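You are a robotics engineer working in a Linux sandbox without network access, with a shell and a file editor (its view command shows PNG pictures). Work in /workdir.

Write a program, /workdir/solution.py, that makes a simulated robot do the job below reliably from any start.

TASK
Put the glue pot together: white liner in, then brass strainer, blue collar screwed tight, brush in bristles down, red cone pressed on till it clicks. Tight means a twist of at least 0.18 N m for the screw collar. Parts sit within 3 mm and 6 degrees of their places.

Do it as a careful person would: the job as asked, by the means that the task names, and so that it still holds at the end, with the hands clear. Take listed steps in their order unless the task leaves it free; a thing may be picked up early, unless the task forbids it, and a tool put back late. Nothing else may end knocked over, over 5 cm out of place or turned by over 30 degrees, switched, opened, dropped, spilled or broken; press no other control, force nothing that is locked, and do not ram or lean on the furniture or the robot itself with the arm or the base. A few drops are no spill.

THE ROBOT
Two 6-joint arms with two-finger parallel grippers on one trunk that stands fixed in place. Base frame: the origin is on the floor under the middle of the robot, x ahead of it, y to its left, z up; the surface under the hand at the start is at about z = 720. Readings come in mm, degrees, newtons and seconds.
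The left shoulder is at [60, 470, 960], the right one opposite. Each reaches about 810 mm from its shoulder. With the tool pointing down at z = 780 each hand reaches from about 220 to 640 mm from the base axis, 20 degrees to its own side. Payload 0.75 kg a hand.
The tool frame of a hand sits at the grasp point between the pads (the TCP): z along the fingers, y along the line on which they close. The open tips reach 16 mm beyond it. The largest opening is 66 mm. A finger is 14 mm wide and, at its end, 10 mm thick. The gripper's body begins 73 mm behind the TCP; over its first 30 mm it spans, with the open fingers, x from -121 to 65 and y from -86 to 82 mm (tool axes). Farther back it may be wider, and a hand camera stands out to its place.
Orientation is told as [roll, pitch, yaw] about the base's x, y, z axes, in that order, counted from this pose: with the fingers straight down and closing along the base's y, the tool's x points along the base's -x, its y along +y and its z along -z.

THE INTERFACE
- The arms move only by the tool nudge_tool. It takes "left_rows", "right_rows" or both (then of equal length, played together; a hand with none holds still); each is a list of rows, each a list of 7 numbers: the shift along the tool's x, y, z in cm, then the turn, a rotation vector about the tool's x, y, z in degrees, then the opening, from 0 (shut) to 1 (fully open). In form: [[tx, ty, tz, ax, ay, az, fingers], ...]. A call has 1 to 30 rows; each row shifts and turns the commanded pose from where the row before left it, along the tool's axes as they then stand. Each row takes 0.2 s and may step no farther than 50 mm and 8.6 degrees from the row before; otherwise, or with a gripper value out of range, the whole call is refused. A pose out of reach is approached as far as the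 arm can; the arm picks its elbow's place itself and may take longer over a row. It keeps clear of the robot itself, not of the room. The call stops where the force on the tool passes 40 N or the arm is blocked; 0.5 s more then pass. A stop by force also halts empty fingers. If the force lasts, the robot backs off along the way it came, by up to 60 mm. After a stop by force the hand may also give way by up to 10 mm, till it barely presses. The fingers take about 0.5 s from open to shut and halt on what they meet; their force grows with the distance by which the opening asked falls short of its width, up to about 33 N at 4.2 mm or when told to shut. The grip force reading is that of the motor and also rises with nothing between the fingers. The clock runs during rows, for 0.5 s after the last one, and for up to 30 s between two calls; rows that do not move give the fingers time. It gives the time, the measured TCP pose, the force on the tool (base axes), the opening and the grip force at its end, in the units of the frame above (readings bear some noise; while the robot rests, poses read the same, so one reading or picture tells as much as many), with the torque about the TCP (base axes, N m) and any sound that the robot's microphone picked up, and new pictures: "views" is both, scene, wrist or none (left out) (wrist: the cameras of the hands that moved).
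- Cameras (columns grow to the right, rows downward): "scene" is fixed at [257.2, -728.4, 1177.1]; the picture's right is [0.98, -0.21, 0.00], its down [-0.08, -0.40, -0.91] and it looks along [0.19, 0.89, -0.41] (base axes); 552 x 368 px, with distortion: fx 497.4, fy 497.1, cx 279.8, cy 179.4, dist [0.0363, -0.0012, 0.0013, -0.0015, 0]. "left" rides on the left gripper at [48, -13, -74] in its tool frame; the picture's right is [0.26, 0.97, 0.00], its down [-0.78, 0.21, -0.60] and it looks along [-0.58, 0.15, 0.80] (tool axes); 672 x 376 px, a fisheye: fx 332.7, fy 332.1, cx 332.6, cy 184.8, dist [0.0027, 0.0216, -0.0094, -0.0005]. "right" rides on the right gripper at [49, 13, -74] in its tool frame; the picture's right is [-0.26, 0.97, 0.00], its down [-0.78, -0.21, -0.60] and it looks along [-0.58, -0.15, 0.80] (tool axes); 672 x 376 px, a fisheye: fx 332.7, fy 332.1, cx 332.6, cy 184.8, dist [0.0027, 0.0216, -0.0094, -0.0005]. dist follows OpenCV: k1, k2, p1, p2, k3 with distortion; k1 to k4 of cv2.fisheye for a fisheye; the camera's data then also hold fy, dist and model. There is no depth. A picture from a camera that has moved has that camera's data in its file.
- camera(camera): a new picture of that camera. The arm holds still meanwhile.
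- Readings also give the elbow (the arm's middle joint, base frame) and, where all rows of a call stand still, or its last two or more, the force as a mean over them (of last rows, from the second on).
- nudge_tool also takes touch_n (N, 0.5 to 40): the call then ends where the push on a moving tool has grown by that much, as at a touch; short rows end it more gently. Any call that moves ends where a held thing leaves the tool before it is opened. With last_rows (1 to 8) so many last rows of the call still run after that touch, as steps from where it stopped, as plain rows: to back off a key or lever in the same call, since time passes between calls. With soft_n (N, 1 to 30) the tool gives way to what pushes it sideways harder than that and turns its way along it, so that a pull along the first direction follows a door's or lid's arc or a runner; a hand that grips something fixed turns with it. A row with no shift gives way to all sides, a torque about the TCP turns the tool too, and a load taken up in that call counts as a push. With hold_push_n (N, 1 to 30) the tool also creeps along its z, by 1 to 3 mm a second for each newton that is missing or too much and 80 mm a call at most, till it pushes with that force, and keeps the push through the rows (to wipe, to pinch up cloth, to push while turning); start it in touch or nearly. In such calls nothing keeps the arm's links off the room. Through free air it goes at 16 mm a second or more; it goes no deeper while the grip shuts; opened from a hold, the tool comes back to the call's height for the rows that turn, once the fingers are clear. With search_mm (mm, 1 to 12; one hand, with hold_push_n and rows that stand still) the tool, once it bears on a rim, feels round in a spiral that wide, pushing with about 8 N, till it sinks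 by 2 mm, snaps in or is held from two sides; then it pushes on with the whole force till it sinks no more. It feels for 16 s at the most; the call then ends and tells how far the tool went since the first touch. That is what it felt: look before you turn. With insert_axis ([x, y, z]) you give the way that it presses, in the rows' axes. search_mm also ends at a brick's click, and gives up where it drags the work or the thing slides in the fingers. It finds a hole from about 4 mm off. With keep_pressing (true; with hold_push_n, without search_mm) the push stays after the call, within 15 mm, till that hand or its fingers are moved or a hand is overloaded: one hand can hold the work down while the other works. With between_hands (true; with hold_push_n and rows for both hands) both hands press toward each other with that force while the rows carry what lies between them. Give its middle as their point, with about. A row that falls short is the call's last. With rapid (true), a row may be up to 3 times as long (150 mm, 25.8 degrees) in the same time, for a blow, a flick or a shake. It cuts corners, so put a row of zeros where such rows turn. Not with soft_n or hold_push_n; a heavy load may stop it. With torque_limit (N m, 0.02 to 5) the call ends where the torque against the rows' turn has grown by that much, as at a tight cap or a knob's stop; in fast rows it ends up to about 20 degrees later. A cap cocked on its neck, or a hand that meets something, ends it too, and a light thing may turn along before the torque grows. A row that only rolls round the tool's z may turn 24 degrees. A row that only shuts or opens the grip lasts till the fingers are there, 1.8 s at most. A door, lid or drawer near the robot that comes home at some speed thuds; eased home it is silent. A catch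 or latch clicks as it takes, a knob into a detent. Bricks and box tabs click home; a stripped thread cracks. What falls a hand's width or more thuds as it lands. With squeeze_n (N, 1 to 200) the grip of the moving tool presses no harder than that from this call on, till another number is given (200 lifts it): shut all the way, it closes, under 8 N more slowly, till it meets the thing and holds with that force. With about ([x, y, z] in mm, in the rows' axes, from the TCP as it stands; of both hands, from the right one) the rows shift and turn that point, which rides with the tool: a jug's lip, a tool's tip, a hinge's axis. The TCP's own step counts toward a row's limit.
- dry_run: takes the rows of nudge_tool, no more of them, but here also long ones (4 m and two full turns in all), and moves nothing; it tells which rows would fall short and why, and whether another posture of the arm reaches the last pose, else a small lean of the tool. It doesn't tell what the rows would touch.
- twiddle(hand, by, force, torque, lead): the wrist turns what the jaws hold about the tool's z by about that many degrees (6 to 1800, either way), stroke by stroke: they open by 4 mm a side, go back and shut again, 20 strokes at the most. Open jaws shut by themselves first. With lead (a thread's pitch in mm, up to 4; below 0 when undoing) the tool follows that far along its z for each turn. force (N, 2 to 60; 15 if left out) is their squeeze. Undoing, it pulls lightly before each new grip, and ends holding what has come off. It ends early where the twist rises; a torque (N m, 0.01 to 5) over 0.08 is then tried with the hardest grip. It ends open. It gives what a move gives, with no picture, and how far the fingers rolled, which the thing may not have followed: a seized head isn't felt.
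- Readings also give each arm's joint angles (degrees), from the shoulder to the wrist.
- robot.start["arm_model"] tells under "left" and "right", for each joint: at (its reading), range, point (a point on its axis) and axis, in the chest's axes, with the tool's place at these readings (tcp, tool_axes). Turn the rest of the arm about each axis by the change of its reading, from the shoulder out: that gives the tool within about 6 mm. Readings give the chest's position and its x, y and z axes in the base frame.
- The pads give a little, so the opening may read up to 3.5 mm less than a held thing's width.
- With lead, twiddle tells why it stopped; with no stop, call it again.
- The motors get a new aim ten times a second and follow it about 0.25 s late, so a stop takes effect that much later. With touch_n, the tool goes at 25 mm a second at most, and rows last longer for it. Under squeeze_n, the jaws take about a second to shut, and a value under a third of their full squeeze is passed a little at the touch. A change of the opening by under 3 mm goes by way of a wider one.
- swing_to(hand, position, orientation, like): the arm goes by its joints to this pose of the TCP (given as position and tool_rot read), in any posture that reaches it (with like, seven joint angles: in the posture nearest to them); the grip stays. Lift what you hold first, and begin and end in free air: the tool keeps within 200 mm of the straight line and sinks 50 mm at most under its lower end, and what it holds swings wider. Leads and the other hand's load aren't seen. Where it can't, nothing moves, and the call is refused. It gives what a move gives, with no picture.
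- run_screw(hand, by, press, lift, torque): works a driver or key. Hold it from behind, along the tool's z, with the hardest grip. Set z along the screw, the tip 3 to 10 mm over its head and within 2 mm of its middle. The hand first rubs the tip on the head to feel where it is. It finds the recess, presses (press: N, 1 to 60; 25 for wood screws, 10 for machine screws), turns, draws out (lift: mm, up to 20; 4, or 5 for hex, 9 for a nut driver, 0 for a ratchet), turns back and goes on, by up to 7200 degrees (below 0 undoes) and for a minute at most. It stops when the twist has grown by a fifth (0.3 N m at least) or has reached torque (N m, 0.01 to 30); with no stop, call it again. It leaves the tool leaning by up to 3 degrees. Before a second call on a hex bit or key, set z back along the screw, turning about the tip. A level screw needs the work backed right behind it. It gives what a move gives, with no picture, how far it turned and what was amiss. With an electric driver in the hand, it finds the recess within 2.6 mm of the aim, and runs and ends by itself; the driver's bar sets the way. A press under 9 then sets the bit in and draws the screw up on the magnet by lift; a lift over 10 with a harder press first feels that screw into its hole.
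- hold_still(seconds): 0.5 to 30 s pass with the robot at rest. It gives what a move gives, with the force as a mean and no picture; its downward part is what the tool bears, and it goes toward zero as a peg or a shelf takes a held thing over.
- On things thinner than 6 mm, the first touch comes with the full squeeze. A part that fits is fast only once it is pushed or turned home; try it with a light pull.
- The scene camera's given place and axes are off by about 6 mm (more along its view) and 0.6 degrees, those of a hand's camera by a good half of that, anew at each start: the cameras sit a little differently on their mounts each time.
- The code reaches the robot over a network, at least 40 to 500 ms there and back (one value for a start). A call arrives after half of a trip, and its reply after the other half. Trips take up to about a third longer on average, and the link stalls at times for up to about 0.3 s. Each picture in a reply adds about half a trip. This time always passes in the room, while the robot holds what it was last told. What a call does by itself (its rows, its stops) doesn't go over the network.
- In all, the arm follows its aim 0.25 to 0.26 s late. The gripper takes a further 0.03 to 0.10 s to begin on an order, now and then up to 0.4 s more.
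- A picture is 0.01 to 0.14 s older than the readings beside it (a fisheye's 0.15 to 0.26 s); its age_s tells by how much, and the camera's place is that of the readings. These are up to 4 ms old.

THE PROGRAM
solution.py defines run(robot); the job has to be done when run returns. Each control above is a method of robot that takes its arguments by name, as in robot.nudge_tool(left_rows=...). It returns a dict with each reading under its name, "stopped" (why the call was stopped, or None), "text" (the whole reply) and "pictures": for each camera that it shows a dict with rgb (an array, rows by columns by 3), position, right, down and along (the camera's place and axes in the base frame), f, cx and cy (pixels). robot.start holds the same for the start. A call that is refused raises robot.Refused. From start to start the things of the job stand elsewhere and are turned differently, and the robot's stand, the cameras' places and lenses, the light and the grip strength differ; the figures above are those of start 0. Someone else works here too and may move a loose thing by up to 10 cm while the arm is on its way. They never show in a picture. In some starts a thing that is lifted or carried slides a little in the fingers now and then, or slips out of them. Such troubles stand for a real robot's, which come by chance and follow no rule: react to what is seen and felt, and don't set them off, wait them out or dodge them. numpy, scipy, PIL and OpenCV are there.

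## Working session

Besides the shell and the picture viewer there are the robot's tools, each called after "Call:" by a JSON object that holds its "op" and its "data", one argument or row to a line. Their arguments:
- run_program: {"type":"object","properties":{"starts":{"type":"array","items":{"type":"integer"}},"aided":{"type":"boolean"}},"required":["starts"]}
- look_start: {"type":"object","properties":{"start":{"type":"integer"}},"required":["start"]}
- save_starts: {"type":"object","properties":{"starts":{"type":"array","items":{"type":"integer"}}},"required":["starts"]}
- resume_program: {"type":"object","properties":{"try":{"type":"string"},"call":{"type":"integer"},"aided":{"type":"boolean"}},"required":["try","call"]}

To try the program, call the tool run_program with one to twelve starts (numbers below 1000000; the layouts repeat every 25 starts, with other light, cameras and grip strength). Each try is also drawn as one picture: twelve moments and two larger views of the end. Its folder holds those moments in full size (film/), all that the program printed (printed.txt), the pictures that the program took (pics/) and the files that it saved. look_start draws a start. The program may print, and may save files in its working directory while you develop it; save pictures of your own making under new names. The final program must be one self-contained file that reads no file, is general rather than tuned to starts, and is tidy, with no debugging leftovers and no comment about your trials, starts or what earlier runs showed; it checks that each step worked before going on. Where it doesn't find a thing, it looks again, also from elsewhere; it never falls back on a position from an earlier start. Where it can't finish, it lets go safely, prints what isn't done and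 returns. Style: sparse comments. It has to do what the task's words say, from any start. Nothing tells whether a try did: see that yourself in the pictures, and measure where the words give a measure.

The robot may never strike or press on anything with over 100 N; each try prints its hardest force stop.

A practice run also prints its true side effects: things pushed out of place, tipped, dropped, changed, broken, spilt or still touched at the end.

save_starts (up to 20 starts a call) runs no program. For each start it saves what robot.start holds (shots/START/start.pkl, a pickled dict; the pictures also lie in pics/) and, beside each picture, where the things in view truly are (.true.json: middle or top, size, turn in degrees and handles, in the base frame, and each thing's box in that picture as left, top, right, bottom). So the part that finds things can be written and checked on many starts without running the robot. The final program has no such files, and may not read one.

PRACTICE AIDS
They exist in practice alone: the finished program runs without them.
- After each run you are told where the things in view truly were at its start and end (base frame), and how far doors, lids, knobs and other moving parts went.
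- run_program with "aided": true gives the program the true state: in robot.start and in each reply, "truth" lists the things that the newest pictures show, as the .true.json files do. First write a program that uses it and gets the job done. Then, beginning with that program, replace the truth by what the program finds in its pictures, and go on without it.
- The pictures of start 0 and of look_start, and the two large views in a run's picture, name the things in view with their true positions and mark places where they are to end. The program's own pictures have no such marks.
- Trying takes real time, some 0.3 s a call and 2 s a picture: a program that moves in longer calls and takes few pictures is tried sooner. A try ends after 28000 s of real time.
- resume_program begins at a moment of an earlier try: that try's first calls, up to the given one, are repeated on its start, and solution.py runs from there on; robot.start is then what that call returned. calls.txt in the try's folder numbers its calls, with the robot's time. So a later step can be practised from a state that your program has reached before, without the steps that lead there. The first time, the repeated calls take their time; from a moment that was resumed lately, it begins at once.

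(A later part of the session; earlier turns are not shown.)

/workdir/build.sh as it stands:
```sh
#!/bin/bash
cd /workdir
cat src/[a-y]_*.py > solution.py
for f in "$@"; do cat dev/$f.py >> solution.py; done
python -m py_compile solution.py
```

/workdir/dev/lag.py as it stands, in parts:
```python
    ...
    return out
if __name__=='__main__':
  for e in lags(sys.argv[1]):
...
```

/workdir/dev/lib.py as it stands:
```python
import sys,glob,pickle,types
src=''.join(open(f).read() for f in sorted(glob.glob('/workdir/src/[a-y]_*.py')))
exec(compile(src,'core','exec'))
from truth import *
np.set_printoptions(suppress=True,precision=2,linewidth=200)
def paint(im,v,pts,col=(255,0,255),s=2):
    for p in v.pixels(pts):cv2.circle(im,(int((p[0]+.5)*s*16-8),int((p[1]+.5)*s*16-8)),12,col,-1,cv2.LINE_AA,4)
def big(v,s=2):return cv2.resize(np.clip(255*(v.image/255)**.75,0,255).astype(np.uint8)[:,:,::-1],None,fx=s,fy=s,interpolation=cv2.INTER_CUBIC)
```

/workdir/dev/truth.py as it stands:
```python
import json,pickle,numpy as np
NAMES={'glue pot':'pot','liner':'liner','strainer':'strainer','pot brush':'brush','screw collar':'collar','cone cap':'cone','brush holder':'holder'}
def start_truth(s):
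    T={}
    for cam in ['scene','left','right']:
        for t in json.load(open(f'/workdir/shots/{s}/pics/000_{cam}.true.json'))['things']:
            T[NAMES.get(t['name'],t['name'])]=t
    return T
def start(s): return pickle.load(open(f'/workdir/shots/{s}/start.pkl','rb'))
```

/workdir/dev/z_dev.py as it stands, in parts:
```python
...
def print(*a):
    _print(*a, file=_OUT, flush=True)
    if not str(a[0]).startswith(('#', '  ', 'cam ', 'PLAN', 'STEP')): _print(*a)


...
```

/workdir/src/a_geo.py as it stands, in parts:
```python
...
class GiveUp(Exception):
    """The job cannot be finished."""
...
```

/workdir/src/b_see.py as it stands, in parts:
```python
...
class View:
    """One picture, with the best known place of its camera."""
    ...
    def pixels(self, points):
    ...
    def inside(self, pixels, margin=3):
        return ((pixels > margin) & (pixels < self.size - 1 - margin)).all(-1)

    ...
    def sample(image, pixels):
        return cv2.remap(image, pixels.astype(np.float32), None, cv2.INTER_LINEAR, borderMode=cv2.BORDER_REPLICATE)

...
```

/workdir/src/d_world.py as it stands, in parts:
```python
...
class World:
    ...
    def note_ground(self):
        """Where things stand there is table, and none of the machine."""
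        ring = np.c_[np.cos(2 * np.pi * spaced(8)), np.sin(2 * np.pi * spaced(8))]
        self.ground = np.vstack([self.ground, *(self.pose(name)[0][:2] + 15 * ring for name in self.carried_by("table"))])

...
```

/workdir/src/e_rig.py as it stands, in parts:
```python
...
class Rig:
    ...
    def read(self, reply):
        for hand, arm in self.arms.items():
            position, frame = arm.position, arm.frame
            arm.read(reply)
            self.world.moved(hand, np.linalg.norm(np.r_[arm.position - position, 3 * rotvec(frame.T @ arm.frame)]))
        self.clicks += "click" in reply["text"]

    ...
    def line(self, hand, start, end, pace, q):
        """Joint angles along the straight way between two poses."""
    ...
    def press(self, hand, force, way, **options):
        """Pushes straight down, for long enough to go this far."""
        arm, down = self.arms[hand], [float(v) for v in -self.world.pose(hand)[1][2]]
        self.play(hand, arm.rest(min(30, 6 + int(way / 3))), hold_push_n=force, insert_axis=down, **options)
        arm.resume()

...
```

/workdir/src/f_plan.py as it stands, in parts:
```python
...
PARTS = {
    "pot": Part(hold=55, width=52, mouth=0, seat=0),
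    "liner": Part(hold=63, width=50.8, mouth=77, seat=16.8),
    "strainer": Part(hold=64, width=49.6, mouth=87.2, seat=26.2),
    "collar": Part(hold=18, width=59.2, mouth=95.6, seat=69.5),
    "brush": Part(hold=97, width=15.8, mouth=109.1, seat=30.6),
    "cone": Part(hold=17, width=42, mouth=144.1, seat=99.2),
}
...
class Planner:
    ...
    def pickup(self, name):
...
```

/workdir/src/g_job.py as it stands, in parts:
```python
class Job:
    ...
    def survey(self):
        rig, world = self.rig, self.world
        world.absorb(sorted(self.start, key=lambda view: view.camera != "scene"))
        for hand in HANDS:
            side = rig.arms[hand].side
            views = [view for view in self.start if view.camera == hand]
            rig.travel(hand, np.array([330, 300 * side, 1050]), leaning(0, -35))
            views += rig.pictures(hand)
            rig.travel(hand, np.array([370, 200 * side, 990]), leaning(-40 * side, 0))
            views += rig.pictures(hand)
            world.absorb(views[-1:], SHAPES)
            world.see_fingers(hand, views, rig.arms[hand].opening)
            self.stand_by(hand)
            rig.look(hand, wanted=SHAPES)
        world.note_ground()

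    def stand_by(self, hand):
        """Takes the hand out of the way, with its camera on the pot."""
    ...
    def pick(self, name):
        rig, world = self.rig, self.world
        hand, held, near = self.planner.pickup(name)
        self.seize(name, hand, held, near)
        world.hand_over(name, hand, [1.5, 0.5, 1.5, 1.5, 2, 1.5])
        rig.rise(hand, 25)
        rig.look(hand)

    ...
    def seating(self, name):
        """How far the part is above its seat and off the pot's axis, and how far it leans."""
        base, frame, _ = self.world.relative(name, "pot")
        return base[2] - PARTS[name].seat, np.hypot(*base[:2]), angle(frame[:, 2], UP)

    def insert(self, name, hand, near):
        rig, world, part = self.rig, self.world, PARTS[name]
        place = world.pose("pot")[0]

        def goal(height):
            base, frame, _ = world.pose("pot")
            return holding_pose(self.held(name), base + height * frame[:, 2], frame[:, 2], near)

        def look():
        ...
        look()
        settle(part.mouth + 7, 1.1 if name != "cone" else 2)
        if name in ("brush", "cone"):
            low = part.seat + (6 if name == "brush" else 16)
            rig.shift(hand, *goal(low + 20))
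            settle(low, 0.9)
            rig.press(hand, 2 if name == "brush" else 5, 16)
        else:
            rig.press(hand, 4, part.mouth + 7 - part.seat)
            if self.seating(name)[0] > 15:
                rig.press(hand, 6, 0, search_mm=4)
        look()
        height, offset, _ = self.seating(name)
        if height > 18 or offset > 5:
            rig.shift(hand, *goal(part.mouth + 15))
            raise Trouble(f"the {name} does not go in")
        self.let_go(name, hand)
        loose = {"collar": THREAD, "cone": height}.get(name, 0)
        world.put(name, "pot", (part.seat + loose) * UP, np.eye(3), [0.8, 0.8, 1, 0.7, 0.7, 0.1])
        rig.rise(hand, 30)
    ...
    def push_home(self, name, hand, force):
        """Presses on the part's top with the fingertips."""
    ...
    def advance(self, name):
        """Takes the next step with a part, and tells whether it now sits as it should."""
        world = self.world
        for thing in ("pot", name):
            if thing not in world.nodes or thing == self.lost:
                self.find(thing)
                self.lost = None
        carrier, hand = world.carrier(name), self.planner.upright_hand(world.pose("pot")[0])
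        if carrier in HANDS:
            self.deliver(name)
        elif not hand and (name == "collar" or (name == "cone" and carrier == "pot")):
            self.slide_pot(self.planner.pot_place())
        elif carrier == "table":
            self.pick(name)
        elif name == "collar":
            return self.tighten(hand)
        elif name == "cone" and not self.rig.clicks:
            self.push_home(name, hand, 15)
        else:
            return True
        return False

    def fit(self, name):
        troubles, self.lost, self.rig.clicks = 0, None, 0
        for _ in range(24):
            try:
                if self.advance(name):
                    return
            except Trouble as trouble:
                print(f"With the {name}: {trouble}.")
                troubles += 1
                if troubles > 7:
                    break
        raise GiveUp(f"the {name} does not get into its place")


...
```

View /workdir/runs/017_start2/film.png

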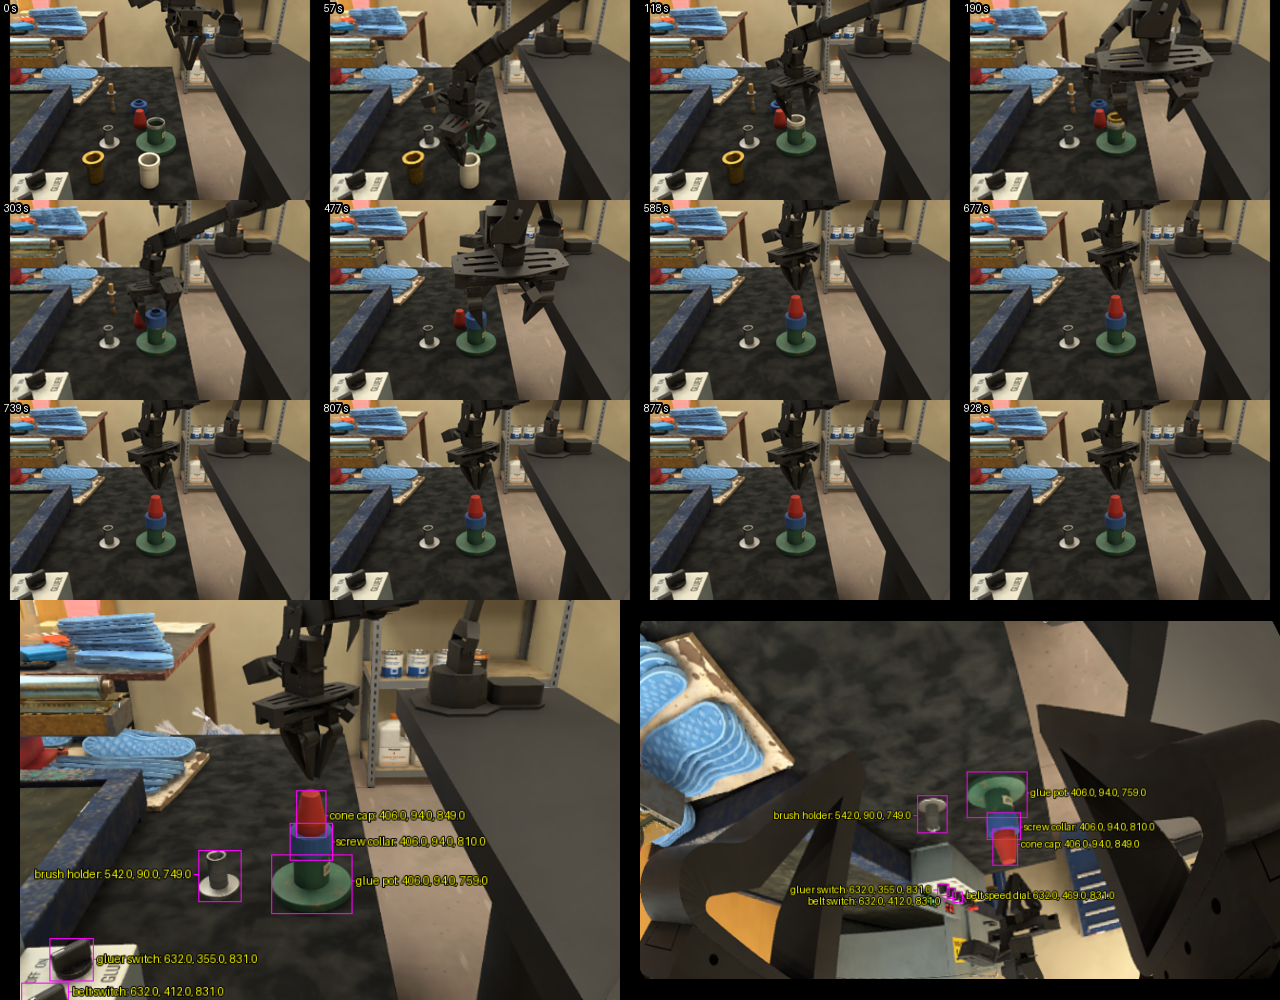

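```bash
cd /workdir && ls runs/017_start0/pics | tail -12; ls runs/017_start3/pics | tail -8; cd dev; python -c "
from truth import *
for s in range(25):
    T=start_truth(s)
    print(s,T['holder']['centre'][:2] if 'holder' in T else None,T.get('gluer switch',{}).get('centre'), np.array(T['gluer switch']['centre'])-T['holder']['centre'] if 'holder' in T and 'gluer switch' in T else '')
"
```

```text
065_left.json
065_left.png
067_left.json
067_left.png
071_left.json
071_left.png
074_left.json
074_left.png
074_right.json
074_right.png
074_scene.json
074_scene.png
012_right.json
012_right.png
014_right.json
014_right.png
018_right.json
018_right.png
021_left.json
021_left.png
0 [592.0, -60.0] [682.0, 205.0, 831.0] [ 90. 265.  82.]
1 [492.0, 40.0] [582.0, 305.0, 831.0] [ 90. 265.  82.]
2 [542.0, 90.0] [632.0, 355.0, 831.0] [ 90. 265.  82.]
3 [592.0, 90.0] [682.0, 355.0, 831.0] [ 90. 265.  82.]
4 [592.0, 40.0] [682.0, 305.0, 831.0] [ 90. 265.  82.]
5 [492.0, -10.0] [582.0, 255.0, 831.0] [ 90. 265.  82.]
6 [542.0, 90.0] [632.0, 355.0, 831.0] [ 90. 265.  82.]
7 [542.0, 140.0] [632.0, 405.0, 831.0] [ 90. 265.  82.]
8 [592.0, -10.0] [682.0, 255.0, 831.0] [ 90. 265.  82.]
9 [642.0, 40.0] [732.0, 305.0, 831.0] [ 90. 265.  82.]
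10 [542.0, 40.0] [632.0, 305.0, 831.0] [ 90. 265.  82.]
11 [498.0, -56.0] [632.0, 205.0, 831.0] [134. 261.  82.]
12 [605.0, 8.0] [682.0, 255.0, 831.0] [ 77. 247.  82.]
13 [592.0, 40.0] [682.0, 305.0, 831.0] [ 90. 265.  82.]
14 [492.0, 40.0] [582.0, 305.0, 831.0] [ 90. 265.  82.]
15 [592.0, -10.0] None 
16 [592.0, 40.0] [682.0, 305.0, 831.0] [ 90. 265.  82.]
17 [542.0, 40.0] [632.0, 305.0, 831.0] [ 90. 265.  82.]
18 [542.0, 40.0] [632.0, 305.0, 831.0] [ 90. 265.  82.]
19 None None 
20 [492.0, 140.0] [582.0, 405.0, 831.0] [ 90. 265.  82.]
21 [542.0, -10.0] [632.0, 255.0, 831.0] [ 90. 265.  82.]
22 [492.0, 90.0] [582.0, 355.0, 831.0] [ 90. 265.  82.]
23 [492.0, -60.0] [582.0, 205.0, 831.0] [ 90. 265.  82.]
24 [592.0, -60.0] [682.0, 205.0, 831.0] [ 90. 265.  82.]
```

```bash
cd /workdir/dev && cat > top.py <<'E'
from lib import *
import json
def load(path):
    p=json.load(open(path+'.json'));p['rgb']=cv2.imread(path+'.png')[:,:,::-1]
    return View(path.split('_')[-1],p)
def ortho(v,z=720,x=(200,850),y=(-600,650),s=1.5):
    X,Y=np.meshgrid(np.arange(x[1],x[0],-s),np.arange(y[1],y[0],-s),indexing='ij')
    px=v.pixels(np.stack([X,Y,0*X+z],-1));im=v.sample(v.image,px)*v.inside(px)[...,None]
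    im=np.clip(255*(im/255)**.7,0,255).astype(np.uint8)[:,:,::-1].copy()
    for gx in range(x[0],x[1],50):cv2.line(im,(0,int((x[1]-gx)/s)),(12,int((x[1]-gx)/s)),(0,255,255));cv2.putText(im,str(gx),(14,int((x[1]-gx)/s)+4),0,.35,(0,255,255))
    for gy in range(y[0],y[1],100):cv2.line(im,(int((y[1]-gy)/s),0),(int((y[1]-gy)/s),12),(0,255,255));cv2.putText(im,str(gy),(int((y[1]-gy)/s)-10,24),0,.35,(0,255,255))
    return im
if __name__=='__main__':
    ims=[ortho(load(p)) for p in sys.argv[1:]]
    if len(ims)%2: ims.append(0*ims[0])
    cv2.imwrite('/tmp/o.png',np.vstack([np.hstack(ims[i:i+2]) for i in range(0,len(ims),2)]))
E
ls ../runs/017_start0/pics | head -20; python top.py ../runs/017_start0/pics/000_left ../runs/017_start0/pics/000_right ../runs/017_start0/pics/074_right ../runs/017_start0/pics/000_scene 2>&1 | tail -1
```

```text
000_left.json
000_left.png
000_right.json
000_right.png
000_scene.json
000_scene.png
003_left.json
003_left.png
005_left.json
005_left.png
009_left.json
009_left.png
012_right.json
012_right.png
014_right.json
014_right.png
018_right.json
018_right.png
022_left.json
022_left.png
```

View /tmp/o.png

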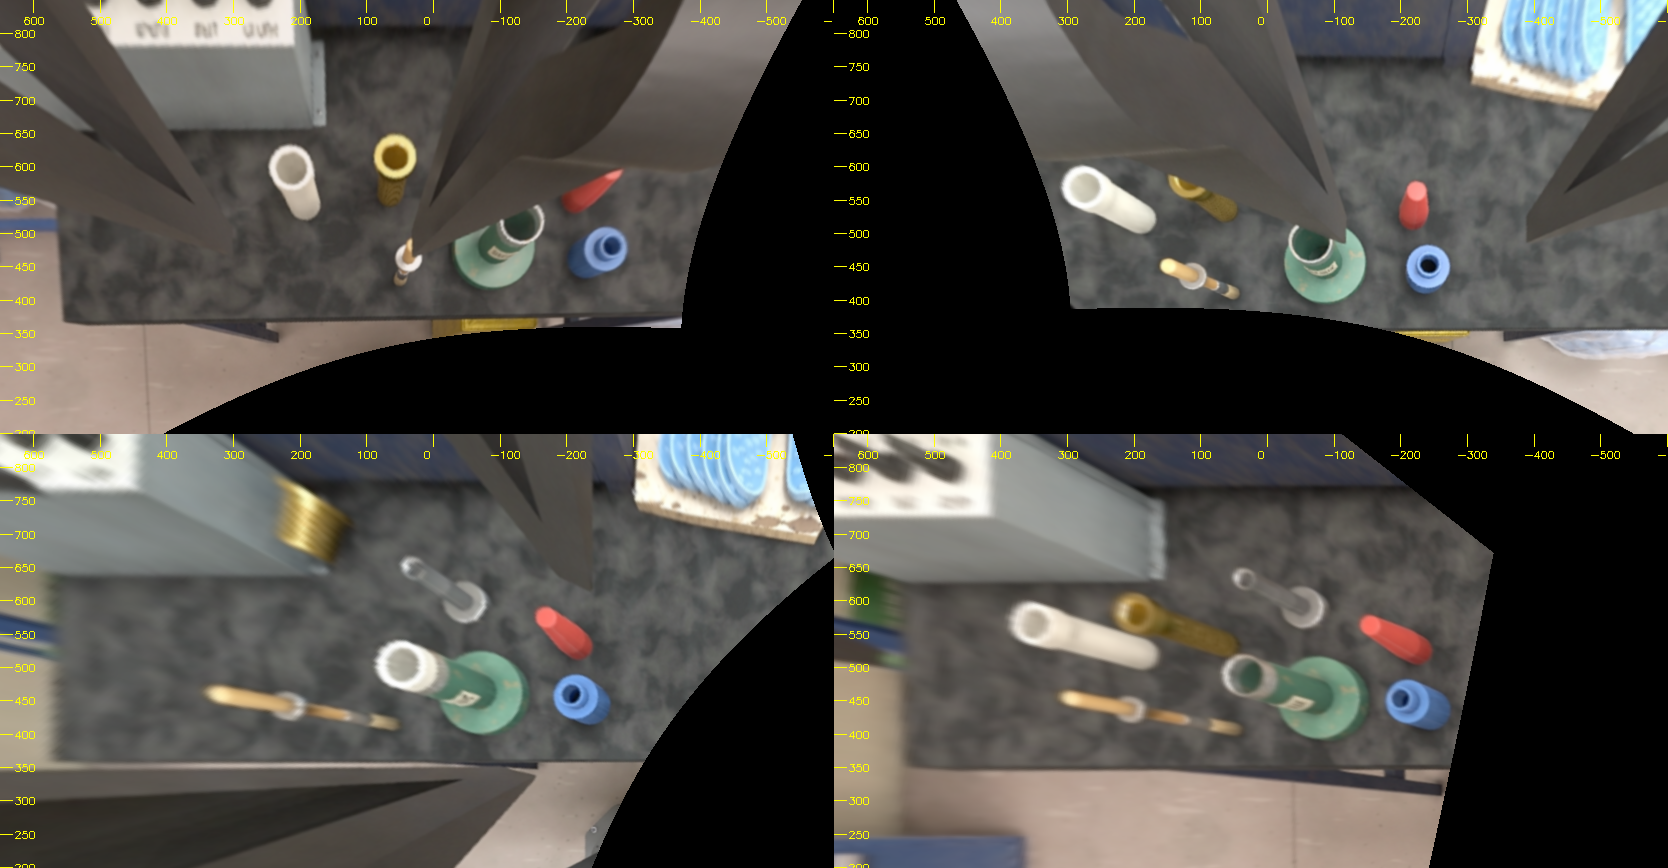

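```bash
cd /workdir && python - <<'E'
import re
def sub(path,a,b):
    s=open(path).read(); assert s.count(a)==1,(path,a,s.count(a)); open(path,'w').write(s.replace(a,b))
sub('src/e_rig.py','''        self.clicks += "click" in reply["text"]''','''        self.clicks += any(line.startswith("heard") and ("snap" in line or "click" in line)
                           for line in reply["text"].splitlines())''')
sub('src/f_plan.py','seat=99.2','seat=100.0')
sub('src/g_job.py','''            rig.press(hand, 4, part.mouth + 7 - part.seat)
            if self.seating(name)[0] > 15:
                rig.press(hand, 6, 0, search_mm=4)
''','''            self.sink(name, hand)
''')
sub('src/g_job.py','''    def insert(self, name, hand, near):''','''    def sink(self, name, hand):
        """Lets the part down into the pot, and feels for the mouth if it stops on the rim."""
        rim, before = PARTS[name].mouth - PARTS[name].seat - 5, np.inf
        for force in (5, 6, 6, 7):
            height = self.seating(name)[0]
            if height < 10 or before - 2 < height < rim:
                return
            self.rig.press(hand, force, height, **({"search_mm": 4} if height > rim and force > 5 else {}))
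            before = height

    def insert(self, name, hand, near):''')
sub('src/g_job.py','''        hand, held, near = self.planner.pickup(name)
''','''        world.note_ground()
        hand, held, near = self.planner.pickup(name)
''')
sub('src/g_job.py','''            self.push_home(name, hand, 15)
''','''            self.pushes += 1
            if self.pushes > 3:
                raise GiveUp("the cone does not click")
            self.push_home(name, hand, 10 + 6 * self.pushes)
''')
sub('src/g_job.py','troubles, self.lost, self.rig.clicks = 0, None, 0','troubles, self.lost, self.rig.clicks, self.pushes = 0, None, 0, 0')
E
./build.sh z_dev
```

```text
(no output)
```

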